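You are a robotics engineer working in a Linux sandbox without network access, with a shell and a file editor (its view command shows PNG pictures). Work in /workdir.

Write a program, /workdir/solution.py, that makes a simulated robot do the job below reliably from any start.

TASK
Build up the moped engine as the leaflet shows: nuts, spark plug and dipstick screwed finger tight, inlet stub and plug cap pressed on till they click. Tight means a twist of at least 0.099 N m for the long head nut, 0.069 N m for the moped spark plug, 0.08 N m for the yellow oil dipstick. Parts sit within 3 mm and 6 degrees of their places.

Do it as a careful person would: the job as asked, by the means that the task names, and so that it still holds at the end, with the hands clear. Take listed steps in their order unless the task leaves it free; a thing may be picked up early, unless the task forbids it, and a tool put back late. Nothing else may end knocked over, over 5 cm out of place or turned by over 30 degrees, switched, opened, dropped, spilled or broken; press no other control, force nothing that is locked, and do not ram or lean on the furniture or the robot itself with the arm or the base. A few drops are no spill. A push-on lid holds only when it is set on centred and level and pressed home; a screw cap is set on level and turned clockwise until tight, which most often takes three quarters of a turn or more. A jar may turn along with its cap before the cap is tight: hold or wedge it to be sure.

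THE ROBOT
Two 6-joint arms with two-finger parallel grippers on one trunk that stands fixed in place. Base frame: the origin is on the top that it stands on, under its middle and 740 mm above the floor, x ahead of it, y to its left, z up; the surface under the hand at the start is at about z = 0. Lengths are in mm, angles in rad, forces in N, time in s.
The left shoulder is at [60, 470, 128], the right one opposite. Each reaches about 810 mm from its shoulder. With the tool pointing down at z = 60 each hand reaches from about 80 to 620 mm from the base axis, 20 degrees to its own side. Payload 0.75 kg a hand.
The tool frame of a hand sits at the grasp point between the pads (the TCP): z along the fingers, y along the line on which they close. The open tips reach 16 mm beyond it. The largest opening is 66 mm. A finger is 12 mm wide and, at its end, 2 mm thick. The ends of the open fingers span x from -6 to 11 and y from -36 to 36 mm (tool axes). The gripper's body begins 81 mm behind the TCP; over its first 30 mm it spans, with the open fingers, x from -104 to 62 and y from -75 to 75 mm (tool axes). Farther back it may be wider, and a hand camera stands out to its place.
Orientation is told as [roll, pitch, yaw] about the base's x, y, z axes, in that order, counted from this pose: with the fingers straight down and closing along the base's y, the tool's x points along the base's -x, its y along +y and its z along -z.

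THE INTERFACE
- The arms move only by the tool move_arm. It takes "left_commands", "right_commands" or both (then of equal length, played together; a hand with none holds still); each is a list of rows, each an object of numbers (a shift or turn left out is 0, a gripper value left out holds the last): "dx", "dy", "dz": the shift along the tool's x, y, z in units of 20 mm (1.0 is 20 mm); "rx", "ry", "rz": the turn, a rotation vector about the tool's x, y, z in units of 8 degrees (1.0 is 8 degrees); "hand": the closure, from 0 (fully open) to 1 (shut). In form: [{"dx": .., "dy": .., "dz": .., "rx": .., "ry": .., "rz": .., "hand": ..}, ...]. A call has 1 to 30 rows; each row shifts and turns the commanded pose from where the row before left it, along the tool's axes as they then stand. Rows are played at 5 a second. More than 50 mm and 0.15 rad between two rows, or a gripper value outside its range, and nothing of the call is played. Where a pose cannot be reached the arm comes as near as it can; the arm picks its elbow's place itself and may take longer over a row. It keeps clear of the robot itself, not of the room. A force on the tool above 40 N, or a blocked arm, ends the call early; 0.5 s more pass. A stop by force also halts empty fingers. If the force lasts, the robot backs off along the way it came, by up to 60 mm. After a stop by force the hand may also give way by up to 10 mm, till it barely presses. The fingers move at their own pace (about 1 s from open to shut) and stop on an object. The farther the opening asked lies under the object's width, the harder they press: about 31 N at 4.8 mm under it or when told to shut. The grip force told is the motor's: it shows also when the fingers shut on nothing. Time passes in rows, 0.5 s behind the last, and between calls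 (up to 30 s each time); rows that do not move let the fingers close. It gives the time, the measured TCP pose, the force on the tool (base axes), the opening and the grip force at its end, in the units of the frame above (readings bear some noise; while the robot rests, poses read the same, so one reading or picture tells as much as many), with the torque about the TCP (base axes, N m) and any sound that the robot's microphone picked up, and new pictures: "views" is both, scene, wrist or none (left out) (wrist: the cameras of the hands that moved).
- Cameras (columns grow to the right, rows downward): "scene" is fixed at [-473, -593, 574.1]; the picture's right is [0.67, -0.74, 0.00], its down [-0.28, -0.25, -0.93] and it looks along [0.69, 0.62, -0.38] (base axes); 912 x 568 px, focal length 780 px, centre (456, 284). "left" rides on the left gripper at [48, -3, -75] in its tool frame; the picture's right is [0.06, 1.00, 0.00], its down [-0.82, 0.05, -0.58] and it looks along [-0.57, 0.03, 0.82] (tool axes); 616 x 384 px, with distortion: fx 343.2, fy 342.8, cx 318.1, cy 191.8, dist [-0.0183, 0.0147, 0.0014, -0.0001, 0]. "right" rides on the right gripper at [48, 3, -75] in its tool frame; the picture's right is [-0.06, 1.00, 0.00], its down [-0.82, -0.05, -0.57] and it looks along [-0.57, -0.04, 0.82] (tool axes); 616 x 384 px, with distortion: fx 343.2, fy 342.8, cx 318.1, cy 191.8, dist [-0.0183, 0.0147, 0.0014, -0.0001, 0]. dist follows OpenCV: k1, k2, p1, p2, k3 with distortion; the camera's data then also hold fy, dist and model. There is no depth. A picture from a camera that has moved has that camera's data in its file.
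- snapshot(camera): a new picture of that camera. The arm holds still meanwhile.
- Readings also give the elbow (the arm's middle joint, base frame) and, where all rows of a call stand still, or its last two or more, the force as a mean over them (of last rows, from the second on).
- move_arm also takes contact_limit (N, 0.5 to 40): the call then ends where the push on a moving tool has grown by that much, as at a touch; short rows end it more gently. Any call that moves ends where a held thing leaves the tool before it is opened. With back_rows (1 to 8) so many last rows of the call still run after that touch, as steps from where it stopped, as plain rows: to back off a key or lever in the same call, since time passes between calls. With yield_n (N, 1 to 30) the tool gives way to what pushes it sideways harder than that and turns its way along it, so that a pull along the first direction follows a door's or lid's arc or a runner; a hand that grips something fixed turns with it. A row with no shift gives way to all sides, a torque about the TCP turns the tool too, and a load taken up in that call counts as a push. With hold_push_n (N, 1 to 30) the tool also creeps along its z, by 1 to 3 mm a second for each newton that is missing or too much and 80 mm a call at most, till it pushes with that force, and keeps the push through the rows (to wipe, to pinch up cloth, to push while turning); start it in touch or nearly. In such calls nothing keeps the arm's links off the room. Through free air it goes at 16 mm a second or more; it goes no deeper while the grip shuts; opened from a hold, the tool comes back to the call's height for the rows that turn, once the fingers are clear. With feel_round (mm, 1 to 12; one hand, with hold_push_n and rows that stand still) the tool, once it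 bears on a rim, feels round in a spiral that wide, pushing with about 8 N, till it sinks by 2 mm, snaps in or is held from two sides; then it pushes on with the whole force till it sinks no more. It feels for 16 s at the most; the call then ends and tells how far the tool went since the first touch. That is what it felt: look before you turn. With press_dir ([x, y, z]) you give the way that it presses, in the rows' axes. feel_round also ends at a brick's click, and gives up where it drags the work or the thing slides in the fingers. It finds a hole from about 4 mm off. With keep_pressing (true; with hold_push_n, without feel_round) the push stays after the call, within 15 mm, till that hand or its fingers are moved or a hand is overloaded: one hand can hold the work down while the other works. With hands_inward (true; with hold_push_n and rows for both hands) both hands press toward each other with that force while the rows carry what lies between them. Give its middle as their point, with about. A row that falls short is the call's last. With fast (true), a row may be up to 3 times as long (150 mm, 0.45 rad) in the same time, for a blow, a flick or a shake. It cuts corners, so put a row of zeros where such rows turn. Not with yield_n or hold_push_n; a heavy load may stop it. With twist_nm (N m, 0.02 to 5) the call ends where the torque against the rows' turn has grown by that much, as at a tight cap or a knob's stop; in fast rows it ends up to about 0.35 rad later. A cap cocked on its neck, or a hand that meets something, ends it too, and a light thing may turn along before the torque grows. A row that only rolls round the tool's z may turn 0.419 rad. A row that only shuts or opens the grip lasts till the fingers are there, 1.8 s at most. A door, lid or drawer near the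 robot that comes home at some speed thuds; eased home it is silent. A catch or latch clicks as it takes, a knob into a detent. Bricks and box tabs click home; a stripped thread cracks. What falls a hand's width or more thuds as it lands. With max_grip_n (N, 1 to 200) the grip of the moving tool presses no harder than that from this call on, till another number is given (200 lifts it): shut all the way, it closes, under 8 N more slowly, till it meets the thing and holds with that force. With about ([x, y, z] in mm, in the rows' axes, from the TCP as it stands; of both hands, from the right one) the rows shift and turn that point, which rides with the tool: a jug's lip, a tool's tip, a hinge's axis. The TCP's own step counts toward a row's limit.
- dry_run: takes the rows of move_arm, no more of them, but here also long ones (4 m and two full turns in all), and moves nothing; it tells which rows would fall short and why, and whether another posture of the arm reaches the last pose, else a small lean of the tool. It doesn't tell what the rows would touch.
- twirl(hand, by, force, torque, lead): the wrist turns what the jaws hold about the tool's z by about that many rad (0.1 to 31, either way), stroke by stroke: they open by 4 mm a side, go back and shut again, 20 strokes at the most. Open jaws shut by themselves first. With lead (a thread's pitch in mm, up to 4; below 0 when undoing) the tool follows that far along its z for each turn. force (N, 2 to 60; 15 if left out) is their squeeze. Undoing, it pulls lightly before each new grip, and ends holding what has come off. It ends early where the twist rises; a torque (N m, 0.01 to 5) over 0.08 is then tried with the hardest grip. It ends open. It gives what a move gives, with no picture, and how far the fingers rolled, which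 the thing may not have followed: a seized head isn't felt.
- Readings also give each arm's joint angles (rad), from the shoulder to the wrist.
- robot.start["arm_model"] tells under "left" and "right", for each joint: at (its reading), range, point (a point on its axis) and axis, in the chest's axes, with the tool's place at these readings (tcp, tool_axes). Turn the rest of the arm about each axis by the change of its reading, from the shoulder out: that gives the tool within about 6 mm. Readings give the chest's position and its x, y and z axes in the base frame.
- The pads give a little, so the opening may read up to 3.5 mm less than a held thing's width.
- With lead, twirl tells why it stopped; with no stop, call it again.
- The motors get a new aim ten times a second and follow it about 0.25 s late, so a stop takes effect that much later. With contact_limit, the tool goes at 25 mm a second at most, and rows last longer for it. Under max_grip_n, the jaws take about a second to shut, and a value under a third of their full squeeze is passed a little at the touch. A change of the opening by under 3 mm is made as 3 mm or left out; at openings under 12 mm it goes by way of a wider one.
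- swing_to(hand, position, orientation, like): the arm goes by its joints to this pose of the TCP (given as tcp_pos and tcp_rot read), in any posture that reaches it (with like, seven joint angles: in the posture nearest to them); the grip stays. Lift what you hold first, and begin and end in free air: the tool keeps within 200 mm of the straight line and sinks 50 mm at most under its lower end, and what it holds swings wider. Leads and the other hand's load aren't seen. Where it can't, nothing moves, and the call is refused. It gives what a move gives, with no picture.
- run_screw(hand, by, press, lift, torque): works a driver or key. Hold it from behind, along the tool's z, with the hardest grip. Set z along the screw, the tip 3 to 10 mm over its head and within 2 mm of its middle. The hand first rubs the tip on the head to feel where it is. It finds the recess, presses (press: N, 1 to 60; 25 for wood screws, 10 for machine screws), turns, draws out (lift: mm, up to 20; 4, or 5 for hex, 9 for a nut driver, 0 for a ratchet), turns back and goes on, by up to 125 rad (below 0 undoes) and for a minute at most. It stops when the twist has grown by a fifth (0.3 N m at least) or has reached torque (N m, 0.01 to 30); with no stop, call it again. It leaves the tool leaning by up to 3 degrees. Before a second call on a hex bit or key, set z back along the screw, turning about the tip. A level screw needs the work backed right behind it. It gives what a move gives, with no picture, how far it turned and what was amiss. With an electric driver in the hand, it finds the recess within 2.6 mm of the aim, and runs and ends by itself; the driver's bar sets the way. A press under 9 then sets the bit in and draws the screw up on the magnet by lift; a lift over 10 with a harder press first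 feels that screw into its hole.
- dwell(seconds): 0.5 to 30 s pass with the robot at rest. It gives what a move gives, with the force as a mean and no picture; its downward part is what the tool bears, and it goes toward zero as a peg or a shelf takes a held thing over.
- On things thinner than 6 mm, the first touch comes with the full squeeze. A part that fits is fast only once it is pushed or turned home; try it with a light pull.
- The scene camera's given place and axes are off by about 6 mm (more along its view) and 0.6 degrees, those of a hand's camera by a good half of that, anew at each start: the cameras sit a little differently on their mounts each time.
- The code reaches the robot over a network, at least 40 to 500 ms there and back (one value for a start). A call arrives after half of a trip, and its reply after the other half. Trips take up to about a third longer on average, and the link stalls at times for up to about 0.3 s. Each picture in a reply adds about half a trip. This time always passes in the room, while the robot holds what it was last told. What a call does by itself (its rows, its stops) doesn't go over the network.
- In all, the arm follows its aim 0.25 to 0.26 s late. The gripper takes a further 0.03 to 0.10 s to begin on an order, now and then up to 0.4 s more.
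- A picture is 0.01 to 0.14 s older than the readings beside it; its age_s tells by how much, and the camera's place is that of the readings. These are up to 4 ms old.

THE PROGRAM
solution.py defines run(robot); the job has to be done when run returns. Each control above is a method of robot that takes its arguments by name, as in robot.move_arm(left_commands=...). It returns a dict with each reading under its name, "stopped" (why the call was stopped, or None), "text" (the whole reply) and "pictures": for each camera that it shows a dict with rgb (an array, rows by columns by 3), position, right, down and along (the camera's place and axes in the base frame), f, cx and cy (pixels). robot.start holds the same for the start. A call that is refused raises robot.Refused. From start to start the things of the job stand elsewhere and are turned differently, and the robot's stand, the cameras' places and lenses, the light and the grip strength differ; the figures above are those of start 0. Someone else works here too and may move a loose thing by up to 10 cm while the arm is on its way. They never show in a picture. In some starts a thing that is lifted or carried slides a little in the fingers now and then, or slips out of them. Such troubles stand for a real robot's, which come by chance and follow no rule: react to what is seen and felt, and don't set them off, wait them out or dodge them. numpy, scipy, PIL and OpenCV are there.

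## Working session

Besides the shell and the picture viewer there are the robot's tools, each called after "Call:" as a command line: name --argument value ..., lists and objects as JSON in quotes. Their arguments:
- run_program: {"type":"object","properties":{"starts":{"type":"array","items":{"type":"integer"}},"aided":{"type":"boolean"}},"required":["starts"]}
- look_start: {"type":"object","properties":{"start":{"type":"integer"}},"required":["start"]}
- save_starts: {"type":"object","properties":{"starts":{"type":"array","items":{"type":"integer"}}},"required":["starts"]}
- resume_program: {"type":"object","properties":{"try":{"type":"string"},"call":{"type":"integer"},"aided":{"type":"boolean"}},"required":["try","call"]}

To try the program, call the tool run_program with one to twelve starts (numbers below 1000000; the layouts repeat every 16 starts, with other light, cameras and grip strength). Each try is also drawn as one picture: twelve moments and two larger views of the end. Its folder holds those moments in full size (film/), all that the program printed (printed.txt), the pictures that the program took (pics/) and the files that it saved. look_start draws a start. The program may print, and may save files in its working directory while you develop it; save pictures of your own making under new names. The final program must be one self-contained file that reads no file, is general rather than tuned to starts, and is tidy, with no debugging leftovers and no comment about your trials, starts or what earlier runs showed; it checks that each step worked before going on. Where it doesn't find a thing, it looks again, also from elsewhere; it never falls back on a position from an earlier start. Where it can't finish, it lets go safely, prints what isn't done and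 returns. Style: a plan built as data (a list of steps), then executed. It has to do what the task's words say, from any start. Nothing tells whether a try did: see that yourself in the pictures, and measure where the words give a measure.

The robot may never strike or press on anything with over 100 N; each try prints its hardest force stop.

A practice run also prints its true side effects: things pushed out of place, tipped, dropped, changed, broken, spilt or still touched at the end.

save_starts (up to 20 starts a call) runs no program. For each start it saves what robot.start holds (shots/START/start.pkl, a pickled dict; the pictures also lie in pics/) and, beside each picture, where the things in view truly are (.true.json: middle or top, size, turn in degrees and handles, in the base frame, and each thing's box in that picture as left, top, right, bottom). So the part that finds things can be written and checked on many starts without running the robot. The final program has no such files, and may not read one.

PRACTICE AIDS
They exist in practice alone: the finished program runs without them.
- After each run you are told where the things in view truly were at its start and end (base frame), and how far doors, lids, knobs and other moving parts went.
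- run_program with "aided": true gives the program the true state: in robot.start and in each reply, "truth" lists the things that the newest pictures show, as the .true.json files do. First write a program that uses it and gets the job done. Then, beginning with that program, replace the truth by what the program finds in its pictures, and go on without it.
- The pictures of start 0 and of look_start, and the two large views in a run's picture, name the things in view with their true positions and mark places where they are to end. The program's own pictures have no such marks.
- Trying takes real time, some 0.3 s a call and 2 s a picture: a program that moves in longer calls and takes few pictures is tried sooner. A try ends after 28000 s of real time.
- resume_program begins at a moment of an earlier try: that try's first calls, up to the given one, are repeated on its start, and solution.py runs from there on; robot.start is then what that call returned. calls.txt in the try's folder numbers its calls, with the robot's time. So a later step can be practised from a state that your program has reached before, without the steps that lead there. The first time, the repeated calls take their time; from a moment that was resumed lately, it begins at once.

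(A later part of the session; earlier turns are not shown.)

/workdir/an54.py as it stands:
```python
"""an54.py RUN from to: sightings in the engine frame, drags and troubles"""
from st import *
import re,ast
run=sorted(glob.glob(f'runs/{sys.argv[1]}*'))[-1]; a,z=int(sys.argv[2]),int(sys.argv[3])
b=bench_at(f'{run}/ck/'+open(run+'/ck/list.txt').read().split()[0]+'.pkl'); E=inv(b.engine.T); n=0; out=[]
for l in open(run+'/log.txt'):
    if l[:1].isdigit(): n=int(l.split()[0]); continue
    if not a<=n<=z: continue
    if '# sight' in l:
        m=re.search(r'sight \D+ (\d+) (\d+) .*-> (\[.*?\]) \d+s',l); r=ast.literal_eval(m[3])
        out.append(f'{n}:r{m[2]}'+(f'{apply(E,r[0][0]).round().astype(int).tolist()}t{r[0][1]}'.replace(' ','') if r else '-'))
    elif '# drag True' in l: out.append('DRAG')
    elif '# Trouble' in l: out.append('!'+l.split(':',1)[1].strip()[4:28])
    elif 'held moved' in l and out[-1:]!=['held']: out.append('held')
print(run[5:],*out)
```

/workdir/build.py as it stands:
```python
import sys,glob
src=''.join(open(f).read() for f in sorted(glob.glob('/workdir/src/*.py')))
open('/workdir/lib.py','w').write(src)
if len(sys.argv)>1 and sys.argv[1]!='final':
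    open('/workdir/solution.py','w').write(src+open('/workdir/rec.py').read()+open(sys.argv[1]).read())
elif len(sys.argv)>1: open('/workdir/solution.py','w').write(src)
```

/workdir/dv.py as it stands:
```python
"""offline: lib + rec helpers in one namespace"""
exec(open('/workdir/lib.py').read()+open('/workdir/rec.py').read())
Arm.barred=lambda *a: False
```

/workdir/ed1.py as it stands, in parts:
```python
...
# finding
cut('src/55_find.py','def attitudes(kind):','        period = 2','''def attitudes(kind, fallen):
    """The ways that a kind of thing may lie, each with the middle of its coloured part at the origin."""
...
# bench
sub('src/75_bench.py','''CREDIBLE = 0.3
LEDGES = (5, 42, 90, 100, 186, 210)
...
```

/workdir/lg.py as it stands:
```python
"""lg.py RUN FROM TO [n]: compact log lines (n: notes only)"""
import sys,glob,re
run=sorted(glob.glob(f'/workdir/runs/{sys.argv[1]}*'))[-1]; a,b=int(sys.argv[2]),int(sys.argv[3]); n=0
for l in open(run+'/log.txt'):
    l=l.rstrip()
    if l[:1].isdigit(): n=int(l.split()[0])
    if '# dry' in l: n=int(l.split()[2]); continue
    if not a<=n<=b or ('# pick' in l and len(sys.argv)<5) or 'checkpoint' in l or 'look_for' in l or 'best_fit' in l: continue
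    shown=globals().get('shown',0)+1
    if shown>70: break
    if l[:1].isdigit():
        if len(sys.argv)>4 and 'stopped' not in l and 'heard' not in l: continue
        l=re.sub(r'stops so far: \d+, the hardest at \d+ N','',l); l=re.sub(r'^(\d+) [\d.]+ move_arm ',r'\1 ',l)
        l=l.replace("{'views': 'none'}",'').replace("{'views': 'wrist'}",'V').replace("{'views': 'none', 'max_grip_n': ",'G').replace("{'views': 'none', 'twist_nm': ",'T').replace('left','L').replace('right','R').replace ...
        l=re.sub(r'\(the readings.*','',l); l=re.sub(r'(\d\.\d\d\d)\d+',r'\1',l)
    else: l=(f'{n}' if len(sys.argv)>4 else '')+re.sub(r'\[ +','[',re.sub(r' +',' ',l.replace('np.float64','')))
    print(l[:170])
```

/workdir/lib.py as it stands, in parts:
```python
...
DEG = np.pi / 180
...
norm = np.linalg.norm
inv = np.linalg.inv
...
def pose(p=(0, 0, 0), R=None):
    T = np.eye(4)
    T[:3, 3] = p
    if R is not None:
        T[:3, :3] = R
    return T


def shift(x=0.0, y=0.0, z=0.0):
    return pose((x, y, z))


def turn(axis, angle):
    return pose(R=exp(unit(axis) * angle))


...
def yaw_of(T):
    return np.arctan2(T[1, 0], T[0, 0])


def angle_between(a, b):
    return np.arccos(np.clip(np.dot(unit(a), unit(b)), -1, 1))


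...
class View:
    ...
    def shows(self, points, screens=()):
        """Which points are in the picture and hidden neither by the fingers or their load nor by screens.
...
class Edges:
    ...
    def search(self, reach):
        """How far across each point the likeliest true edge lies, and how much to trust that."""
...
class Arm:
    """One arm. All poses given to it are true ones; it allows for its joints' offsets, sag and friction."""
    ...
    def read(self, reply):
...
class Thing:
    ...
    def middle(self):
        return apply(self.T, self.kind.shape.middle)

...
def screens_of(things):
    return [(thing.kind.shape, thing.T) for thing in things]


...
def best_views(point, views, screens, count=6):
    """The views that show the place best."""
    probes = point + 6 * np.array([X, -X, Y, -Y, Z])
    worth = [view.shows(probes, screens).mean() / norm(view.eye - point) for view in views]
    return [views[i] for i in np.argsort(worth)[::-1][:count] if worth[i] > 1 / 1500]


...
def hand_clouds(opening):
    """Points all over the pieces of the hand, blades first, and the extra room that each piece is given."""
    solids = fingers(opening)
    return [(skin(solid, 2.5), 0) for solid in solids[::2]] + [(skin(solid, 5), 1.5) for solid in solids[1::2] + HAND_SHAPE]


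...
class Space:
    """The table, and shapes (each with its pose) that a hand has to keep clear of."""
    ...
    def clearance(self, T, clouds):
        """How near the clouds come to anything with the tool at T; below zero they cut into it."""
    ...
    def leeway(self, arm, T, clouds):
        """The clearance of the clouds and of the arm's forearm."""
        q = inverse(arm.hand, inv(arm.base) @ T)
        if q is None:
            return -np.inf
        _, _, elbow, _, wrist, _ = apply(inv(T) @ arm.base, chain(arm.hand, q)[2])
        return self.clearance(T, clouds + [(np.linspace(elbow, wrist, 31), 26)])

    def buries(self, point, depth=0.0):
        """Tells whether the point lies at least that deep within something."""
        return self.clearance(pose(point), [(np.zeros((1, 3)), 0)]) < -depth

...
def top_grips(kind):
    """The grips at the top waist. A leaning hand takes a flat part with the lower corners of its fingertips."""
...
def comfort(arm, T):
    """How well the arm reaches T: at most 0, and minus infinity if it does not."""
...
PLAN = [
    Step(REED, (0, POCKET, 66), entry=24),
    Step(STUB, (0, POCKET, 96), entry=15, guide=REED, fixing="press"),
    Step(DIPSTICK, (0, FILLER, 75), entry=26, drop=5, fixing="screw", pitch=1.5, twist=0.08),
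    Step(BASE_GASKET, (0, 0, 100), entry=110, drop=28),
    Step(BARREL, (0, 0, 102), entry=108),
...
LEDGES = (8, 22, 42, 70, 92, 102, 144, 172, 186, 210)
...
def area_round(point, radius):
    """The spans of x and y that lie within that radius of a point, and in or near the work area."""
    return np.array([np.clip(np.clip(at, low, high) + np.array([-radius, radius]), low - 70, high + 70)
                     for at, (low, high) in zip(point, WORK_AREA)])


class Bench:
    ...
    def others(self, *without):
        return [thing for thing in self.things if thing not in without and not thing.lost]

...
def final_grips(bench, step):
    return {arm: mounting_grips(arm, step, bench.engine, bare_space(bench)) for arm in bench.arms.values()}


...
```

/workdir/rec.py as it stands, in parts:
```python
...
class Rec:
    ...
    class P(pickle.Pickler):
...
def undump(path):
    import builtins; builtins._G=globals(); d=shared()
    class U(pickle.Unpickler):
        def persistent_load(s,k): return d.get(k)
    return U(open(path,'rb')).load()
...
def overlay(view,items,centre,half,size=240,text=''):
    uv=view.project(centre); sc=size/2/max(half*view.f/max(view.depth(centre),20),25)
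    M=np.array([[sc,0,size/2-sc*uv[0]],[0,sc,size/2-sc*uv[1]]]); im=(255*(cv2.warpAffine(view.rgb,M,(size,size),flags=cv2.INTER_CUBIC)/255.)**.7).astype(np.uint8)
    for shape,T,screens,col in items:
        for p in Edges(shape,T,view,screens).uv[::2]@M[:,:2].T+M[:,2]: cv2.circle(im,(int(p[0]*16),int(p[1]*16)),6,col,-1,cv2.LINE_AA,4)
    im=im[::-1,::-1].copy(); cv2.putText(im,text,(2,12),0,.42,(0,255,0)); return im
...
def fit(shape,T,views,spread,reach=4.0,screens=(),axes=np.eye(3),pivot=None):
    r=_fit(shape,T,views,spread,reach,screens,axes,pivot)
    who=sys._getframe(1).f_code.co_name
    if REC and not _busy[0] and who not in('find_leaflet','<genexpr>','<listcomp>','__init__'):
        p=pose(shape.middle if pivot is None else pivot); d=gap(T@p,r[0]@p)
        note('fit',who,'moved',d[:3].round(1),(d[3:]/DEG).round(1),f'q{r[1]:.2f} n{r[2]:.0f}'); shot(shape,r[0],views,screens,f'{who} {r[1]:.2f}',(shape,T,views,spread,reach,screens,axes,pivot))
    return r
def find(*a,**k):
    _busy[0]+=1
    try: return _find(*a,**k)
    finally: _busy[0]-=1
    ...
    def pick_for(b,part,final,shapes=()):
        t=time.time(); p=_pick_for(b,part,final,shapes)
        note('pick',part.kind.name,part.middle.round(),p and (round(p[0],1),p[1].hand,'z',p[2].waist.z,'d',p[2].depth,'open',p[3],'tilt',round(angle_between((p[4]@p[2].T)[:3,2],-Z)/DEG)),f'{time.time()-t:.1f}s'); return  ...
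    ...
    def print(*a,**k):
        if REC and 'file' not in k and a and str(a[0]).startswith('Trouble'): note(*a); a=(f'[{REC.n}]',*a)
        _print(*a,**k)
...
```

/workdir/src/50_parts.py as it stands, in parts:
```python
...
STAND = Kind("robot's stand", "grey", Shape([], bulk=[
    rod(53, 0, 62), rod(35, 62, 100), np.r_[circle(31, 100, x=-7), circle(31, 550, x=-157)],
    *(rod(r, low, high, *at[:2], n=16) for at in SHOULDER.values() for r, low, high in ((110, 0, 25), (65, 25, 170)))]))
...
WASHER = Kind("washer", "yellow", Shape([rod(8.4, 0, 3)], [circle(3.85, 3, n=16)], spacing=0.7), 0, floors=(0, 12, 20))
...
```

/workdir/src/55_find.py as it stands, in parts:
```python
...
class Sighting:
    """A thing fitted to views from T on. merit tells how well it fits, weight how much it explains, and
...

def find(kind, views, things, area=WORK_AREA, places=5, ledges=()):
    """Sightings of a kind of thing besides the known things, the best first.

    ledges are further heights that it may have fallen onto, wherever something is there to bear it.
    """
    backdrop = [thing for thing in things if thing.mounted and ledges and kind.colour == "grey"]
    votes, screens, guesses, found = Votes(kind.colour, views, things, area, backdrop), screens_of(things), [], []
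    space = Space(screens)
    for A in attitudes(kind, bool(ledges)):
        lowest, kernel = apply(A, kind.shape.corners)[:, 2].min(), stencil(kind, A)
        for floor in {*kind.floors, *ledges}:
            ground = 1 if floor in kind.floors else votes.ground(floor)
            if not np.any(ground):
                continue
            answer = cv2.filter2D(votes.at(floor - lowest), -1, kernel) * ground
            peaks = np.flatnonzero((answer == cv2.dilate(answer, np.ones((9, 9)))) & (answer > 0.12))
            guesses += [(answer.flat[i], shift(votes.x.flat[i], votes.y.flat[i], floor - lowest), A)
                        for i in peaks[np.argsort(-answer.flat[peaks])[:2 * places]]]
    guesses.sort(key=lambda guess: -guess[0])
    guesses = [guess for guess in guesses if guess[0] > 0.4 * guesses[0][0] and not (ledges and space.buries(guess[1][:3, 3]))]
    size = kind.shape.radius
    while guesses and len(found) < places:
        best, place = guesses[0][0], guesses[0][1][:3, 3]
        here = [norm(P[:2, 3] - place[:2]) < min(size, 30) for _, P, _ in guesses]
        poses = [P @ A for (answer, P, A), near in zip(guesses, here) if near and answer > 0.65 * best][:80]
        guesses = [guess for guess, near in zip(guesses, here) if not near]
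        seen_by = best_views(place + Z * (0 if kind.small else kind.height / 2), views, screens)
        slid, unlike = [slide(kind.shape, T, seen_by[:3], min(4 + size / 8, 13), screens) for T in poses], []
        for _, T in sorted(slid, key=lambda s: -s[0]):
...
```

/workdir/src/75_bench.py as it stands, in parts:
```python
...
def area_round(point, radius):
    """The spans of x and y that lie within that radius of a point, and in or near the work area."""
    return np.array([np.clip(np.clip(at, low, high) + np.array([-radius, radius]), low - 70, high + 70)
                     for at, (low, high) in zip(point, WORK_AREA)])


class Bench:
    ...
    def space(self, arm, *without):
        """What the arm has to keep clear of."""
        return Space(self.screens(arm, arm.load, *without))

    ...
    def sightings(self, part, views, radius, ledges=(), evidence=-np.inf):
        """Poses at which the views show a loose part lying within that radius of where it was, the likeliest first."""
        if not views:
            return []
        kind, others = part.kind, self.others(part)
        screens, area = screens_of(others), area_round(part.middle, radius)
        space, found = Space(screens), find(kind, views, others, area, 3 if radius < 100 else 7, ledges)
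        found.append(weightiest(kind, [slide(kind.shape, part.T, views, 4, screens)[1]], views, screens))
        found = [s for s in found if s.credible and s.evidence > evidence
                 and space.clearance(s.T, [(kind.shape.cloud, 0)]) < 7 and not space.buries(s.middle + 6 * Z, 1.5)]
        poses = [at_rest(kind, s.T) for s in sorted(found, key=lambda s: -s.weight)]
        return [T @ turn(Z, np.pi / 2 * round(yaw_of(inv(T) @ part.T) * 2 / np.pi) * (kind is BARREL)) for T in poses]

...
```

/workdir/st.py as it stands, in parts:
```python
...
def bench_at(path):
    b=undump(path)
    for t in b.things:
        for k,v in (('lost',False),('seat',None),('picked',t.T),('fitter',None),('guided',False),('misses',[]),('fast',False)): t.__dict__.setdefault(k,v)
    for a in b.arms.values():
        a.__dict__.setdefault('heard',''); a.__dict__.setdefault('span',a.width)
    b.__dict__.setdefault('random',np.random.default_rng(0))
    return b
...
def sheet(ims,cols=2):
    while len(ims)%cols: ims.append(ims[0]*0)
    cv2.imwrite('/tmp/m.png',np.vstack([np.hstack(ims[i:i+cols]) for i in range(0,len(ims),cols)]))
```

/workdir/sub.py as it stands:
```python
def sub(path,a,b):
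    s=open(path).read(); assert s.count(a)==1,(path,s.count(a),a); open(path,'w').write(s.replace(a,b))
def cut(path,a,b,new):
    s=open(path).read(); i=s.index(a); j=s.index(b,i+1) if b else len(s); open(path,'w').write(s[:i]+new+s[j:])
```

```bash
cd /workdir; python3 lg.py 050_start15 652 765 | cut -c1-220 | grep -v "move_arm" | head -70
```

```text
652 R 22 V [237.4 124.3 246.6] [-0.8 -6.6 -2.5] [0.05 -0.03 -0.05] 24.9 0.0  stops so far: 1
 # bring TROUBLE the head nut is not where it was
 # Trouble: the head nut is not where it was.
 # carry_out TROUBLE the head nut could not be mounted
654 R 19  [269.7 -395.1 290.8] [-0.7 -0.2 -1.8] [0.0 -0.06 -0.06] 24.9 0.0  stops so far: 1
656 R 17 V [220.0 -152.9 88.2] [-0.3 -1.8 -0.9] [-0.02 0.07 -0.03] 24.9 0.1  stops so far: 1
658 R 22 V [240.7 -140.4 87.5] [-2.3 -2.4 -0.4] [0.0 -0.05 -0.01] 24.9 0.1  stops so far: 1
 # sight washer 2 34 [225. -146. 21.] -> [([225.0, -146.0, 21.0], 0), ([225.0, -146.0, 21.0], 0)] 0s TRUE []
659 R 2 G200} [240.6 -140.6 87.7] [-1.8 -1.4 -0.8] [0.0 -0.05 -0.04] 28.8 0.1  stops so far: 1
661 R 20 V [224.1 -134.8 65.7] [2.3 1.8 -1.4] [0.02 0.0 0.04] 28.8 0.1  stops so far: 1
662 R 3  [223.6 -134.7 46.1] [-0.2 -1.4 0.7] [0.03 -0.02 -0.02] 28.8 0.0  stops so far: 1
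663 R 3  [224.9 -134.4 34.3] [0.8 0.1 1.7] [-0.01 0.02 -0.05] 28.8 0.0  stops so far: 1
664 R 2 G200} [225.2 -134.7 34.0] [0.3 0.8 6.1] [-0.06 0.03 -0.07] 14.7 33.2  stops so far: 1
665 R 7 V [225.1 -134.4 67.7] [0.3 -0.7 -2.0] [0.07 0.03 0.01] 14.7 33.4  stops so far: 1
 # held moved [-0.6 -0.2 0.2] [-0. 0.3 -0. ] off plan [0.9 -0.2 0.1] [-0. 0.6 -0. ] q0.59
667 R 13 V [112.1 25.1 33.7] [0.1 0.1 1.1] [-0.02 -0.01 -0.02] 14.7 33.3  stops so far: 1
 # held moved [0.3 0. -0.1] [0. -0.3 -0. ] off plan [1.1 -0.1 -0. ] [-0. 0.3 -0. ] q0.53
668 R 4  [112.0 23.1 18.5] [-0.1 0.8 0.9] [-0.05 0.02 -0.05] 14.7 33.1  stops so far: 1
669 R 2 G200} [111.9 22.1 17.5] [1.0 1.3 1.4] [-0.06 0.03 -0.03] 26.7 0.0  stops so far: 1
670 R 4  [111.9 22.8 46.2] [-0.7 -0.3 -2.0] [0.02 -0.03 0.07] 26.7 0.0  stops so far: 1
674 R 9 V [118.6 3.6 73.5] [0.1 4.0 -0.1] [-0.05 0.0 0.01] 26.7 0.0  stops so far: 1
676 R 23 V [128.0 24.9 76.6] [-1.5 -5.3 -0.3] [0.03 -0.02 -0.07] 26.7 0.1  stops so far: 1
 # sight washer 2 34 [117. 12. 5.] -> [([116.0, 12.0, 1.0], 0)] 0s TRUE []
679 R 2 G200} [128.2 25.2 76.7] [-0.2 -1.6 0.3] [-0.02 -0.05 -0.03] 29.7 0.0  stops so far: 1
681 R 24 V [111.0 20.9 44.2] [1.2 5.3 -1.1] [-0.08 0.07 0.01] 29.7 0.0  stops so far: 1
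682 R 3  [110.1 22.1 29.7] [0.7 0.1 1.1] [-0.04 -0.02 -0.01] 29.7 0.0  stops so far: 1
683 R 3  [110.4 23.0 17.2] [0.0 0.3 10.3] [-0.22 -0.15 -0.05] 29.7 0.1  stops so far: 1
684 R 2 G200} [114.3 22.5 17.3] [1.5 -1.4 7.8] [-0.08 -0.12 -0.01] 15.0 33.0  stops so far: 1
685 R 7 V [114.9 22.6 48.7] [0.4 0.8 -0.9] [0.03 0.09 0.0] 15.0 32.8  stops so far: 1
 # held moved [0.8 -0.1 0.2] [0. 0.3 -0. ] off plan [1.7 -0.1 3.2] [0. 0.6 -0. ] q0.58
687 R 9 V [109.2 24.5 31.9] [0.6 0.8 1.8] [-0.04 0.0 -0.01] 15.0 33.1  stops so far: 1
 # held moved [0. -0. 0.] [0. -0.1 -0. ] off plan [1.7 -0.1 3.3] [0. 0.5 -0. ] q0.57
688 R 4  [110.3 24.1 19.4] [-0.1 -0.1 1.0] [-0.02 0.01 -0.03] 15.0 33.2  stops so far: 1
689 R 2 G200} [110.6 23.9 18.2] [0.6 0.3 1.2] [-0.05 0.02 -0.02] 27.0 0.1  stops so far: 1
690 R 4  [111.2 21.5 50.0] [0.1 -0.2 -2.3] [0.05 -0.01 -0.04] 27.0 0.0  stops so far: 1
694 R 9 V [116.9 3.8 71.5] [-0.1 4.9 0.1] [-0.05 -0.04 -0.03] 27.0 0.0  stops so far: 1
696 R 23 V [127.4 25.4 70.8] [-1.9 -4.4 0.7] [0.03 -0.03 -0.05] 27.0 0.1  stops so far: 1
 # sight washer 2 34 [117. 13. 1.] -> [([116.0, 13.0, 1.0], 0), ([116.0, 13.0, 1.0], 0)] 0s TRUE []
699 R 2 G200} [128.1 26.5 70.9] [-1.0 -1.0 0.7] [-0.04 0.05 -0.01] 30.0 0.1  stops so far: 1
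701 R 23 V [110.3 22.3 45.6] [0.7 6.3 -0.1] [-0.05 -0.02 0.06] 30.0 0.0  stops so far: 1
702 R 3  [110.9 23.1 28.6] [0.4 1.3 1.0] [-0.05 -0.04 0.0] 30.0 0.0  stops so far: 1
703 R 2  [110.5 20.1 26.1] [-0.1 0.2 0.1] [0.03 0.02 -0.04] 30.0 0.1  stops so far: 1
704 R 2  [109.6 21.1 27.6] [-0.8 -4.7 -0.4] [-0.02 0.01 -0.07] 30.0 0.2  stops so far: 1
705 R 3  [111.8 22.2 17.1] [0.4 -0.4 8.9] [-0.14 0.16 0.07] 30.0 0.5  stops so far: 1
706 R 2 G200} [107.3 22.9 17.3] [0.3 0.4 8.5] [-0.15 0.02 0.0] 14.7 33.0  stops so far: 1
707 R 7 V [107.3 22.5 48.6] [0.9 0.0 -1.6] [0.05 -0.02 -0.05] 14.7 33.5  stops so far: 1
 # held moved [-1.2 -0.1 -0.1] [-0. -0.1 0. ] off plan [0. -0.1 2.9] [-0. 0.1 0. ] q0.51
709 R 7 V [108.5 22.5 32.4] [-0.2 0.5 1.2] [-0.03 -0.01 0.0] 14.7 32.9  stops so far: 1
 # held moved [-1. 0. 1.3] [0. 0.8 -0. ] off plan [-1. -0.1 4.3] [0. 0.9 -0. ] q0.62
711 L 22 V [28.5 178.5 64.3] [-0.8 0.4 1.5] [0.01 -0.01 0.05] 39.0 0.0  stops so far: 1
713 L 9 V [21.6 99.8 48.4] [1.2 1.5 0.4] [-0.02 0.0 -0.05] 39.0 0.0  stops so far: 1
715 L 16  [264.9 409.5 288.1] [-1.8 -0.2 -2.3] [-0.02 -0.03 0.04] 39.0 0.1  stops so far: 1
 # witness NOTHING
716 R 4  [109.5 21.9 20.4] [-0.2 0.8 0.6] [-0.05 0.02 -0.01] 14.7 33.0  stops so far: 1
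717 R 2 G200} [109.6 21.0 19.3] [0.1 2.2 1.3] [-0.04 0.02 -0.04] 26.7 0.0  stops so far: 1
718 R 4  [109.7 21.7 51.3] [-0.5 -0.6 -2.4] [0.03 -0.02 -0.03] 26.7 0.0  stops so far: 1
722 R 9 V [116.4 5.2 71.1] [0.8 4.8 -0.3] [-0.02 -0.03 -0.02] 26.7 0.2  stops so far: 1
724 R 23 V [126.0 26.1 70.8] [-1.7 -4.3 -1.0] [0.02 -0.05 -0.05] 26.7 0.1  stops so far: 1
 # sight washer 2 34 [116. 13. 1.] -> [([115.0, 12.0, 1.0], 0), ([115.0, 12.0, 1.0], 0)] 0s TRUE []
729 R 2 G200} [126.1 26.2 71.1] [-1.0 -5.2 0.1] [0.04 -0.04 -0.02] 29.7 0.1  stops so far: 1
731 R 26 V [111.1 23.3 45.7] [1.2 4.5 -0.4] [-0.06 0.04 0.05] 29.7 0.0  stops so far: 1
732 R 3  [110.0 21.7 29.6] [0.0 1.1 1.1] [-0.05 -0.03 0.0] 29.7 0.1  stops so far: 1
733 R 3  [110.2 22.8 17.4] [0.2 -2.1 7.4] [-0.05 0.0 -0.12] 29.7 0.0  stops so far: 1
734 R 2 G200} [110.1 23.2 17.4] [-0.4 -1.5 8.0] [-0.2 0.02 0.04] 15.6 33.0  stops so far: 1
735 R 7 V [110.6 22.9 49.7] [-1.0 0.8 -1.7] [0.08 0.01 0.0] 15.6 32.8  stops so far: 1
 # held moved [-1. -0.2 0.2] [-0. 0.3 -0. ] off plan [0.8 -0.2 3.2] [-0. 0.6 -0. ] q0.60
737 R 8 V [110.8 23.4 33.0] [0.1 0.5 0.6] [-0.05 -0.01 0.0] 15.6 32.7  stops so far: 1
 # held moved [0.1 0. -0.1] [0. -0.1 -0. ] off plan [0.9 -0.1 3.1] [-0. 0.4 -0. ] q0.54
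738 R 4  [111.4 22.2 17.8] [-0.3 -0.4 0.7] [-0.04 -0.03 -0.04] 15.6 33.4  stops so far: 1
739 R 2 G200} [111.5 22.0 17.4] [0.5 0.2 0.3] [-0.06 0.02 -0.05] 26.7 0.1  stops so far: 1
```

```bash
cd /workdir && python3 lg.py 050_start13 222 238 | cut -c1-240 | head -40
```

```text
223 L 20 V [168.6 -4.6 166.2] [-0.1 3.0 -0.3] [-0.02 0.0 -0.02] 24.2 0.0
225 L 13 V [227.5 66.3 165.3] [0.6 -2.5 0.2] [0.05 0.0 0.04] 24.2 0.0
227 L 20  [274.5 396.8 292.2] [-1.7 0.2 -2.5] [0.05 0.0 0.05] 24.2 0.0
 # witness [219, 220] sees [-0.4 -0.8 0.1] [0.5 1.5 -0.7] off plan [-1.9 -0.9 -0.5] [0.6 1.4 0.2] q0.59
228 R 3  [301.2 -40.3 151.1] [1.7 4.2 1.0] [-0.04 0.0 -0.07] 10.8 27.9
229 R 2  [301.2 -42.0 151.3] [2.1 3.7 0.1] [0.01 -0.01 0.04] 10.8 28.1
230 R 2  [301.5 -42.3 151.8] [0.5 0.4 0.0] [0.03 -0.04 0.0] 10.8 27.3
231 R 2  [302.7 -40.4 154.4] [2.4 3.9 -0.2] [0.04 0.01 -0.01] 10.8 28.1
232 R 7 V [302.8 -41.8 143.1] [0.6 0.0 1.1] [-0.02 0.04 0.06] 10.8 27.8
 # held moved [-0. -0.2 -0.1] [-0.2 -0. -4.6] off plan [-1.5 -0.4 -0.7] [-0.1 -0.1 -3.7] q0.55
 # entered [0.6 -1.8 -7.4]
233 R 7  [302.2 -40.5 132.3] [-1.7 -0.5 12.6] [-0.09 0.09 0.02] 10.8 28.2
234 R 2  [301.9 -40.9 132.2] [-1.6 -3.0 -0.1] [0.01 0.01 -0.03] 10.8 27.7
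235 R 2 G200} [300.3 -40.3 132.0] [-0.2 -0.5 -0.2] [0.05 0.02 0.0] 15.5 0.1 stopped in row 1 (R hand): the force on the tool passed its limit at 40 N 
236 510.6 swing_to R 0 {'hand': 'R' 'like': [1.1 0.515 0.0 1.152 -0.098 1.508 0.087]} [300.2 -40.6 132.1] [-0.9 -4.1 -1.4] [0.0 -0.03 -0.01] 14.9 0.1  
 # Trouble: the right arm was stopped in row 1 (right hand): the force on the tool passed its limit at 40 N (the readings are from after the stop); the commanded pose is 
237 R 4  [300.8 -39.7 161.5] [-0.5 -2.7 -1.9] [0.03 -0.03 0.03] 19.8 0.0  
```

```bash
cd /workdir && awk '/^676 /,/^681 /' runs/050_start15/log.txt | cut -c1-420; sed -n 675,682p runs/050_start15/calls.txt | cut -c1-300; grep -c "no clear" runs/04[1-4]*/log.txt | tr '\n' ' '
```

```text
676 1592.3 move_arm right 23 {'views': 'wrist'} [128.0, 24.9, 76.6] [-1.5, -5.3, -0.3] [0.03, -0.02, -0.07] 26.7 0.1  stops so far: 1
  # sight washer 2 34 [117.  12.   5.] -> [([116.0, 12.0, 1.0], 0)] 0s TRUE []
  # pick washer [116.  12.   1.] (np.float64(-5.0), 'right', 'z', -3, 'd', 4, 'open', 29, 'tilt', 0) 1.3s
679 1594.7 move_arm right 2 {'views': 'none', 'max_grip_n': 200} [128.2, 25.2, 76.7] [-0.2, -1.6, 0.3] [-0.02, -0.05, -0.03] 29.7 0.0  stops so far: 1
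681 1600.8 move_arm right 24 {'views': 'wrist'} [111.0, 20.9, 44.2] [1.2, 5.3, -1.1] [-0.08, 0.07, 0.01] 29.7 0.0  stops so far: 1
675 1586.8 s dry_run
676 1592.3 s move_arm
677 1593.0 s dry_run
678 1593.4 s dry_run
679 1594.7 s move_arm
680 1595.1 s dry_run
681 1600.8 s move_arm
682 1602.5 s move_armgrep: runs/04[1-4]*/log.txt: No such file or directory
```

```bash
cd /workdir && cat st.py | head -40; cat runs/050_start15/ck/list.txt | tail -5; ls runs/050_start15/dbg | tail -5
```

```text
"""offline: a bench from an old checkpoint, brought up to the present classes"""
from dv import *
import glob
def bench_at(path):
    b=undump(path)
    for t in b.things:
        for k,v in (('lost',False),('seat',None),('picked',t.T),('fitter',None),('guided',False),('misses',[]),('fast',False)): t.__dict__.setdefault(k,v)
    for a in b.arms.values():
        a.__dict__.setdefault('heard',''); a.__dict__.setdefault('span',a.width)
    b.__dict__.setdefault('random',np.random.default_rng(0))
    return b
def draw(view,items,scale=1):
    im=(255*(view.rgb/255.)**.7).astype(np.uint8); im=cv2.resize(im,None,fx=scale,fy=scale,interpolation=cv2.INTER_CUBIC)
    for shape,T,col in items:
        for p in (Edges(shape,T,view).uv+0.5)*scale-0.5: cv2.circle(im,(int(p[0]*16),int(p[1]*16)),8,col,-1,cv2.LINE_AA,4)
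    return im[::-1,::-1,::-1].copy()
def sheet(ims,cols=2):
    while len(ims)%cols: ims.append(ims[0]*0)
    cv2.imwrite('/tmp/m.png',np.vstack([np.hstack(ims[i:i+cols]) for i in range(0,len(ims),cols)]))
406 brought washer
409 dropped washer
497 brought washer
567 brought head nut
570 dropped head nut
1091_329.jpg
1100_330.jpg
1100_330.pkl
1102_331.jpg
1102_331.pkl
```

```bash
cd /workdir && cat > an60.py <<'EOF'
from st import *
b=bench_at('runs/050_start15/ck/570.pkl')
Arm.barred=lambda s,T: False
L,R=b.arms['left'],b.arms['right']
for t in b.things: print(t.kind.name,t.middle.round(),t.mounted,t.lost)
step=PLAN[7]; final=final_grips(b,step); print({a.hand:len(g) for a,g in final.items()})
w=[t for t in b.things if t.kind is WASHER][0]; w.T=shift(116,12,0); w.lost=False
sp=Space(screens_of(b.others(w)))
for g in top_grips(WASHER):
    if g.upright:
        T=w.T@g.T; print(round(yaw_of(T)/DEG), round(comfort(L,T),2), round(comfort(L,T@shift(z=-32)),2), round(comfort(R,T),2), round(sp.clearance(shift(z=4.5)@T,hand_clouds(21)),1), round(sp.leeway(L,T,[]),1))
for f in (final,{L:final[L],R:[]}):
    p=pick_for(b,w,f); print(p[0],p[1].hand)
EOF
OMP_NUM_THREADS=1 python3 an60.py 2>&1 | head -70
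```

```text
robot's stand [ -9.   0. 275.] False False
engine [298.  99. 106.] True False
job next door [ 414. -655.  141.] False False
leaflet [536.  92. 133.] False False
parts board [ 304. -195.   21.] False False
gasket rack [337. 475.  12.] False False
barrel [299. 161. 137.] True False
cylinder head [299. 150. 191.] True False
green base gasket [299. 150. 101.] True False
copper head gasket [299. 151. 172.] True False
plug cap [ 166. -269.   10.] False False
dipstick [298.   4. 106.] True False
reed block [297.  66.  87.] True False
inlet stub [297.  66. 111.] True False
spark plug [ 381. -196.   64.] False False
washer [ 224. -186.   21.] False False
washer [ 225. -146.   21.] False False
washer [176.  -1.   1.] False False
washer [ 224. -226.   21.] False False
head nut [ 155. -376.    7.] False False
head nut [163.  67.   6.] False False
head nut [157. -94.   6.] False False
head nut [340.  91. 241.] False True
{'left': 24, 'right': 0}
90 -0.0 -0.0 -inf 1.2 25.0
-90 -inf -inf -0.0 1.2 25.0
105 -0.0 -0.0 -0.9 1.2 25.0
-75 -inf -inf -0.01 1.2 25.0
120 -0.01 -0.01 -0.31 1.2 25.0
-60 -0.8 -0.8 -0.02 1.2 25.0
135 -0.02 -0.02 -0.25 1.2 25.0
-45 -0.31 -0.31 -0.04 1.2 25.0
150 -0.04 -0.04 -0.19 1.2 25.0
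-30 -0.24 -0.24 -0.07 1.2 25.0
165 -0.07 -0.07 -0.15 1.2 25.0
-15 -0.19 -0.19 -0.1 -7.1 25.0
180 -0.11 -0.11 -0.1 1.2 25.0
0 -0.14 -0.14 -0.14 -11.0 25.0
-165 -0.15 -0.15 -0.07 1.2 25.0
15 -0.1 -0.1 -0.19 -11.2 25.0
-150 -0.2 -0.2 -0.04 1.2 25.0
30 -0.07 -0.07 -0.24 -1.1 25.0
-135 -0.25 -0.25 -0.02 1.2 25.0
45 -0.04 -0.04 -0.31 1.2 25.0
-120 -0.31 -0.31 -0.01 1.2 25.0
60 -0.02 -0.02 -0.83 1.2 25.0
-105 -0.93 -0.93 -0.0 1.2 25.0
75 -0.01 -0.01 -inf 1.2 25.0
-2.0031017873178607 left
-2.0031017873178607 left
```

```bash
cd /workdir && python3 an54.py 050_start13 531 650 | cut -c1-260 | head -40; python3 an54.py 050_start8 623 730 | cut -c1-260 | head -30; python3 an54.py 050_start15 570 653 | cut -c1-260 | head -30
```

```text
050_start13 !ped. 548:r70[-55,-103,83]t30 556:r40- 567:r130[29,52,225]t0 573:r40- 583:r200- 596:r300[-314,-54,82]t52 605:r40- 616:r450[358,222,19]t29 626:r40- 637:r700- 650:r1200-
050_start8 !ped. 638:r70[-9,31,213]t48 644:r59- 655:r130- 668:r200- 680:r300- 694:r450[21,35,212]t54 703:r59- 716:r700- 728:r1200-
050_start15 !ped. 585:r70[-18,4,200]t0 592:r40[-28,4,194]t90 !head nut does not sit on 596:r40[-32,4,194]t92 held !head nut slipped out of  623:r70[-10,15,224]t49 629:r40[-14,-18,215]t84 !head nut does not sit on 635:r40[-26,9,214]t91 !fingers missed the head 
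```

```bash
cd /workdir && cat an59.py; ls runs/050_start13/dbg/*search* runs/050_start8/dbg/*search* | tr '\n' ' '; grep "sight" runs/050_start13/log.txt | tail -11 | cut -c1-250
```

```text
"""an59.py glob [maxradius]: sightings on the search dumps"""
from st import *
for f in sorted(glob.glob(f'runs/{sys.argv[1]}*search.pkl')):
    things,i,views,radius,ledges,tr=undump(f); part=things[i]
    if radius>float(sys.argv[2]) or len(sys.argv)>3 and sys.argv[3] not in part.kind.name: continue
    b=Bench.__new__(Bench); b.things=things; t=time.time(); E=inv(things[1].T)
    r=b.sightings(part,views,radius,LEDGES if len(ledges)>1 else ledges,*([110] if len(ledges)==1 else []))
    tr=[c for c in tr if all(norm(x.middle-c)>12 for x in things if x.kind is part.kind and x is not part)]
    print(f[9:].replace('/dbg/',' ')[:-11],part.kind.name[-6:],f'r{radius:.0f} n{len(views)}',*[f'{apply(E@T,part.kind.shape.middle).round().astype(int).tolist()}t{angle_between(T[:3,2],Z)/DEG:.0f}'.replace(' ','') for T in r[:3]],'| true',*[str(apply(E,c).round().astype(int).tolist()).replace(' ','') for c in tr[:1]],f'{time.time()-t:.0f}s',flush=True)
runs/050_start13/dbg/0420_search.pkl runs/050_start13/dbg/0427_search.pkl runs/050_start13/dbg/0548_search.pkl runs/050_start13/dbg/0556_search.pkl runs/050_start13/dbg/0567_search.pkl runs/050_start13/dbg/0573_search.pkl runs/050_start13/dbg/0583_search.pkl runs/050_start13/dbg/0596_search.pkl runs/050_start13/dbg/0605_search.pkl runs/050_start13/dbg/0616_search.pkl runs/050_start13/dbg/0626_search.pkl runs/050_start13/dbg/0637_search.pkl runs/050_start13/dbg/0650_search.pkl runs/050_start8/dbg/0310_search.pkl runs/050_start8/dbg/0320_search.pkl runs/050_start8/dbg/0415_search.pkl runs/050_start8/dbg/0423_search.pkl runs/050_start8/dbg/0432_search.pkl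 runs/050_start8/dbg/0446_search.pkl runs/050_start8/dbg/0460_search.pkl runs/050_start8/dbg/0473_search.pkl runs/050_start8/dbg/0479_search.pkl runs/050_start8/dbg/0485_search.pkl runs/050_start8/dbg/0500_search.pkl runs/050_start8/dbg/0506_search.pkl runs/050_start8/dbg/0521_search.pkl runs/050_start8/dbg/0553_search.pkl runs/050_start8/dbg/0560_search.pkl runs/050_start8/dbg/0638_search.pkl runs/050_start8/dbg/0644_search.pkl runs/050_start8/dbg/0655_search.pkl runs/050_start8/dbg/0668_search.pkl runs/050_start8/dbg/0680_search.pkl runs/050_start8/dbg/0694_search.pkl runs/050_start8/dbg/0703_search.pkl runs/050_start8/dbg/0716_search.pkl runs/050_start8/dbg/0728_search.pkl   # sight head nut 4 70 [267.  81. 212.] -> [([240.0, 4.0, 84.0], 30)] 3s TRUE [[59, -97, 7], [54, -241, 7], [191, -105, 7], [112, 133, 7]]
  # sight head nut 3 40 [240.   4.  84.] -> [] 1s TRUE [[59, -97, 7], [54, -241, 7], [191, -105, 7], [112, 133, 7]]
  # sight head nut 11 130 [267.  81. 212.] -> [([323.0, 161.0, 224.0], 0)] 5s TRUE [[59, -97, 7], [54, -241, 7], [191, -105, 7], [112, 133, 7]]
  # sight head nut 3 40 [323. 161. 224.] -> [] 1s TRUE [[59, -97, 7], [54, -241, 7], [191, -105, 7], [112, 133, 7]]
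  # sight head nut 18 200 [267.  81. 212.] -> [] 8s TRUE [[59, -97, 7], [54, -241, 7], [191, -105, 7], [112, 133, 7]]
  # sight head nut 22 300 [267.  81. 212.] -> [([-20.0, 50.0, 84.0], 52)] 11s TRUE [[59, -97, 7], [54, -241, 7], [191, -105, 7], [112, 133, 7]]
  # sight head nut 3 40 [-20.  50.  84.] -> [] 1s TRUE [[59, -97, 7], [54, -241, 7], [191, -105, 7], [112, 133, 7]]
  # sight head nut 29 450 [267.  81. 212.] -> [([650.0, 332.0, 15.0], 29)] 13s TRUE [[59, -97, 7], [54, -241, 7], [191, -105, 7], [112, 133, 7]]
  # sight head nut 3 40 [650. 332.  15.] -> [] 0s TRUE [[59, -97, 7], [54, -241, 7], [191, -105, 7], [112, 133, 7]]
  # sight head nut 36 700 [267.  81. 212.] -> [] 17s TRUE [[59, -97, 7], [54, -241, 7], [191, -105, 7], [112, 133, 7]]
  # sight head nut 40 1200 [267.  81. 212.] -> [] 19s TRUE [[59, -97, 7], [54, -241, 7], [191, -105, 7], [112, 133, 7]]
```

```bash
cd /workdir && cat > an61.py <<'EOF'
"""an61.py RUN upto x y z: why a search missed"""
from st import *
import dv
run,upto=sys.argv[1],int(sys.argv[2]); lo=int(sys.argv[3]); true=np.array(list(map(float,sys.argv[4:7])))
V={}
for f in sorted(glob.glob(f'runs/{run}/dbg/*search.pkl')):
    n=int(os.path.basename(f)[:4])
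    if not lo<=n<=upto: continue
    things,i,views,radius,ledges,tr=undump(f)
    for v in views: V.setdefault(tuple(v.q.round(4)),v)
views=list(V.values()); part=things[i]; others=[t for t in things if t is not part and not t.lost]; scr=screens_of(others)
print(len(views),radius,[(int(norm(v.eye-true)),k) for k,v in enumerate(views) if v.shows(true[None],scr)[0]])
t=time.time(); found=find(part.kind,views,others,area_round(part.middle,radius),int(os.environ.get('N',7)),LEDGES); print(time.time()-t)
for s in found: print(s.middle.round(),round(s.merit,2),round(s.weight),round(s.evidence),s.credible,round(angle_between(s.T[:3,2],Z)/DEG))
print('local'); loc=find(part.kind,views,others,area_round(true,50),3,LEDGES)
for s in loc: print(s.middle.round(),round(s.merit,2),round(s.weight),round(s.evidence),s.credible,round(angle_between(s.T[:3,2],Z)/DEG))
sheet([overlay(v,[(part.kind.shape,loc[0].T,scr,(255,0,255))] if loc and os.environ.get('D') else [],true,50,300)[:,:,::-1] for v in best_views(true,views,scr,8)],4)
EOF
OMP_NUM_THREADS=1 python3 an61.py 050_start13 650 531 54 -241 7 2>&1 | tail -20
```

```text
40 1200 [(588, 10), (661, 11), (781, 18), (351, 28), (555, 37)]
20.817246913909912
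[645. 427.  26.] 0.35 31 22 True 49
[-76. 359.  23.] 0.29 10 5 False 73
[646. 284.  27.] 0.27 12 6 False 30
[296. 170. 150.] 0.18 -18 13 False 96
[  9. 481. 189.] 0.14 -12 -15 False 22
[  35. -413.  186.] 0.13 -22 -29 False 3
[  10. -524.  186.] 0.12 -36 -42 False 24
local
[  55. -239.    7.] 0.24 18 108 True 89
```

View /tmp/m.png

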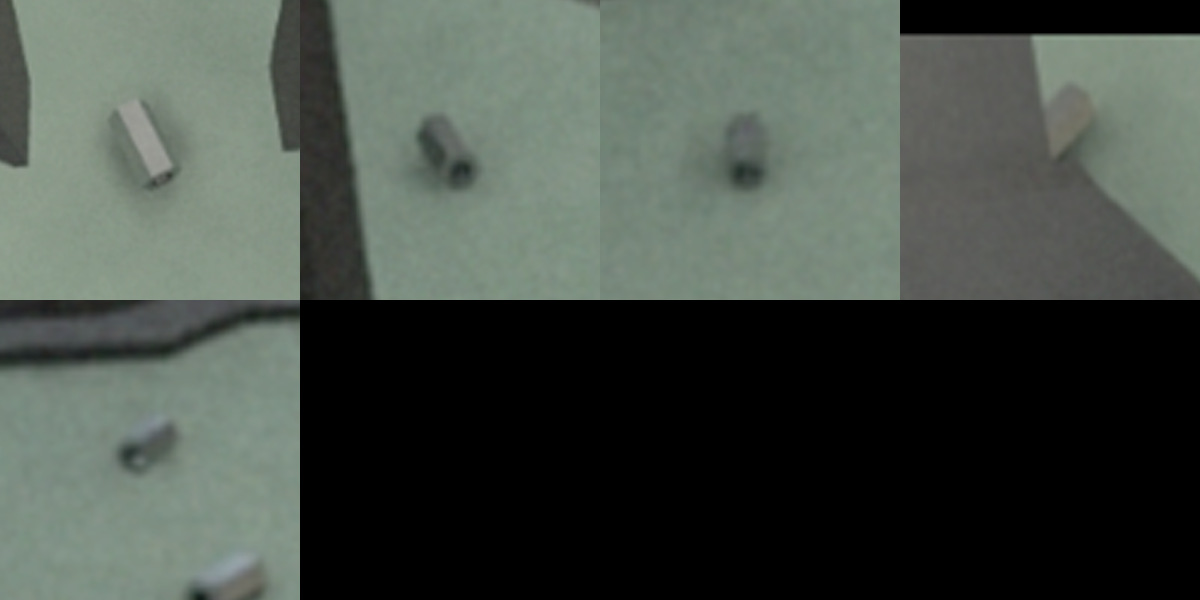

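```bash
cd /workdir && N=20 OMP_NUM_THREADS=1 python3 an61.py 050_start13 650 531 54 -241 7 2>&1 | tail -24; D=1 OMP_NUM_THREADS=1 python3 an61.py 050_start8 655 623 309 139 205 2>&1 | tail -20
```

```text
40 1200 [(588, 10), (661, 11), (781, 18), (351, 28), (555, 37)]
24.569136142730713
[115. 426. 187.] 0.43 64 49 True 40
[645. 427.  26.] 0.35 31 22 True 49
[-76. 359.  23.] 0.29 10 5 False 73
[646. 284.  27.] 0.27 12 6 False 30
[ -43. -520.   26.] 0.27 12 1 False 2
[647. 234.  26.] 0.26 10 7 False 47
[646. 193.  28.] 0.26 9 4 False 28
[646. 252.  27.] 0.26 10 4 False 30
[327. 140. 187.] 0.21 7 21 False 27
[  75. -402.  183.] 0.19 -2 15 False 5
[ 33. 404. 183.] 0.18 -8 -12 False 61
[236.  -6.  57.] 0.18 -17 -17 False 5
[296. 170. 150.] 0.18 -18 13 False 96
[-27.  32.  84.] 0.17 -20 -8 False 3
[  9. 481. 189.] 0.14 -12 -15 False 22
[-16. -45. 117.] 0.13 -16 -25 False 23
[  35. -413.  186.] 0.13 -22 -29 False 3
[  10. -524.  186.] 0.12 -36 -42 False 24
[ 653. -407.   27.] 0.09 -30 -42 False 26
local
[  55. -239.    7.] 0.24 18 108 True 89
11 130 [(276, 0), (325, 2), (175, 4), (180, 5), (186, 6), (170, 8)]
8.312206745147705
[315. 140. 200.] 0.24 101 193 False 53
[260.  55.  62.] 0.24 11 10 False 25
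[333.  89. 236.] 0.2 -2 71 False 51
[282. 109. 243.] 0.19 -38 -4 False 25
[247. -14.  42.] 0.16 -9 -7 False 23
[338. -16.  58.] 0.12 -57 -66 False 47
local
[316. 141. 212.] 0.25 124 316 True 54
[309. 169.  40.] 0.07 -108 -80 False 2
```

View /tmp/m.png

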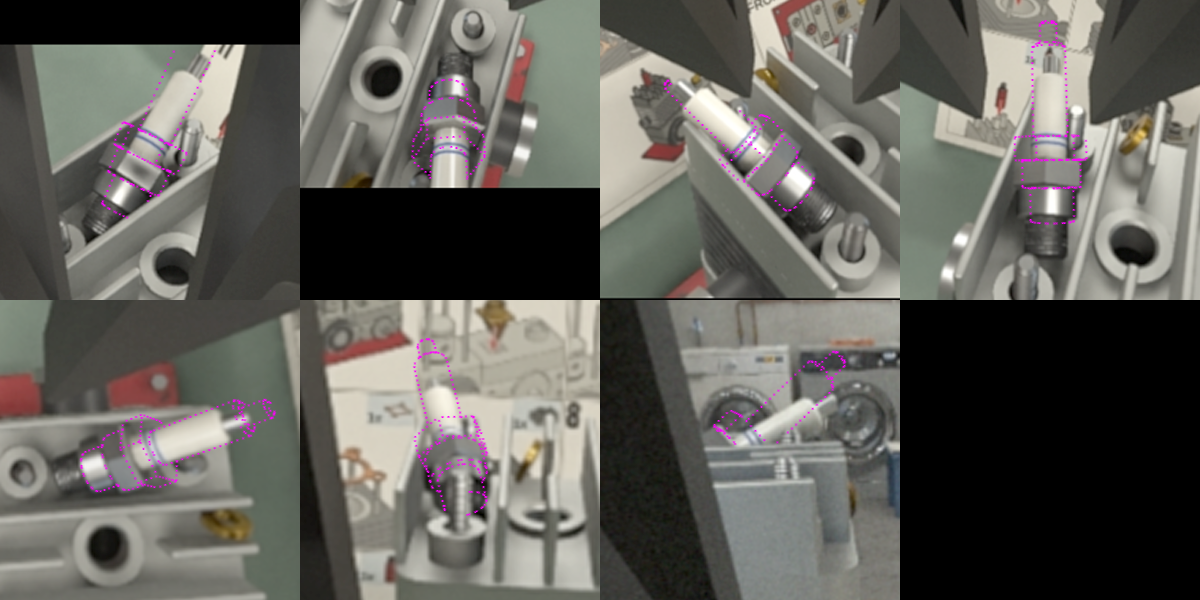

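```bash
cd /workdir && (OMP_NUM_THREADS=1 python3 an59.py '0[45][90]_start*/dbg/' 65 > /tmp/before.txt 2>&1; wc -l /tmp/before.txt) && cat > ed_tmp.py <<'EOF'
from sub import *
sub('src/55_find.py','''def find(kind, views,''','''def polished(kind, best, views, screens):
    """A sighting of a fallen thing, moved on by small jumps for as long as these lead to a better fit."""
    middle = pose(kind.shape.middle)
    jumps = [shift(z=z) for z in (-10, -5, 5, 10)] + [turn(axis, angle) for axis in (X, Y, Z) for angle in (-0.3, 0.3)]
    for _ in range(4):
        starts = (best.T @ middle @ jump @ inv(middle) for jump in jumps)
        better = max((Sighting(kind, T, views, screens, 5.0) for T in starts), key=lambda s: s.weight)
        if better.weight < best.weight + 10:
            break
        best = better
    return best


def find(kind, views,''')
sub('src/55_find.py','''    space = Space(screens)
    for A in''','''    space, stand = Space(screens), Space([(STAND.shape, np.eye(4))], table=False)
    for A in''')
sub('src/55_find.py','''    guesses.sort(key=lambda guess: -guess[0])
    guesses = [guess for guess in guesses if guess[0] > 0.4 * guesses[0][0] and not (ledges and space.buries(guess[1][:3, 3]))]
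''','''    if ledges:
        guesses = [(answer, P, A) for answer, P, A in guesses if not space.buries(P[:3, 3]) and not stand.buries(P[:3, 3], -24)]
    guesses.sort(key=lambda guess: -guess[0])
    guesses = [guess for guess in guesses if guess[0] > 0.4 * guesses[0][0]]
''')
sub('src/75_bench.py','low - 70, high + 70','low - 40, high + 40')
sub('src/75_bench.py','3 if radius < 100 else 7, ledges)','3 if radius < 100 else min(5 + radius // 50, 16), ledges)')
sub('src/75_bench.py','''        found = [s for s in found if s.credible and''','''        if ledges and kind.small and radius < 100:
            found.append(polished(kind, max(found, key=lambda s: s.weight), views, screens))
        found = [s for s in found if s.credible and''')
EOF
python3 ed_tmp.py && python3 build.py && N=16 OMP_NUM_THREADS=1 python3 an61.py 050_start13 650 531 54 -241 7 2>&1 | tail -20
```

```text
72 /tmp/before.txt
40 1200 [(588, 10), (661, 11), (781, 18), (351, 28), (555, 37)]
22.81633186340332
[547. 585.  26.] 0.28 7 3 False 49
[334. 120. 186.] 0.25 28 38 False 25
[  55. -239.    6.] 0.24 18 108 True 91
[327. 140. 187.] 0.21 7 21 False 27
[296. 112. 192.] 0.21 13 47 False 91
[513. 573.  24.] 0.19 -1 14 False 69
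[236.  -6.  57.] 0.18 -17 -17 False 5
[296. 170. 150.] 0.18 -18 13 False 96
[529. 589.   8.] 0.17 -4 8 False 91
[526. 547.  14.] 0.14 -9 -6 False 25
[358. -64.  13.] 0.12 -57 1 False 8
[357. 166.  12.] 0.12 -50 -25 False 1
[228. -59.  13.] 0.1 -89 -38 False 3
[225. 169.  12.] 0.1 -91 -14 False 2
[ -8. 618.  23.] 0.07 -15 -22 False 64
[-10. 574.   6.] 0.05 -15 -23 False 90
local
[  55. -239.    7.] 0.24 18 108 True 89
```

```bash
cd /workdir && OMP_NUM_THREADS=1 python3 an59.py '0[45][90]_start*/dbg/' 65 > /tmp/after.txt 2>&1; python3 - <<'EOF'
a=open('/tmp/before.txt').read().split('\n'); b=open('/tmp/after.txt').read().split('\n')
import re
for x,y in zip(a,b):
    if not x: continue
    f=lambda s:(re.findall(r'\[[-\d,]+\]t\d+',s.split('|')[0]) or ['-'])[0]
    if f(x)!=f(y): print(x.split(' r')[0],f(x),'=>',f(y),'|',y.split('|')[1])
EOF
```

```text
start11 0482 washer - => [0,31,187]t0 |  true 2s
start11 0688 washer [70,60,10]t23 => [70,60,10]t15 |  true 2s
start11 0952 washer - => [38,7,192]t58 |  true 2s
start15 0592 ad nut [-28,4,194]t90 => [-34,4,195]t85 |  true 3s
start8 0703 k plug - => [-13,30,193]t104 |  true [14,33,205] 4s
```

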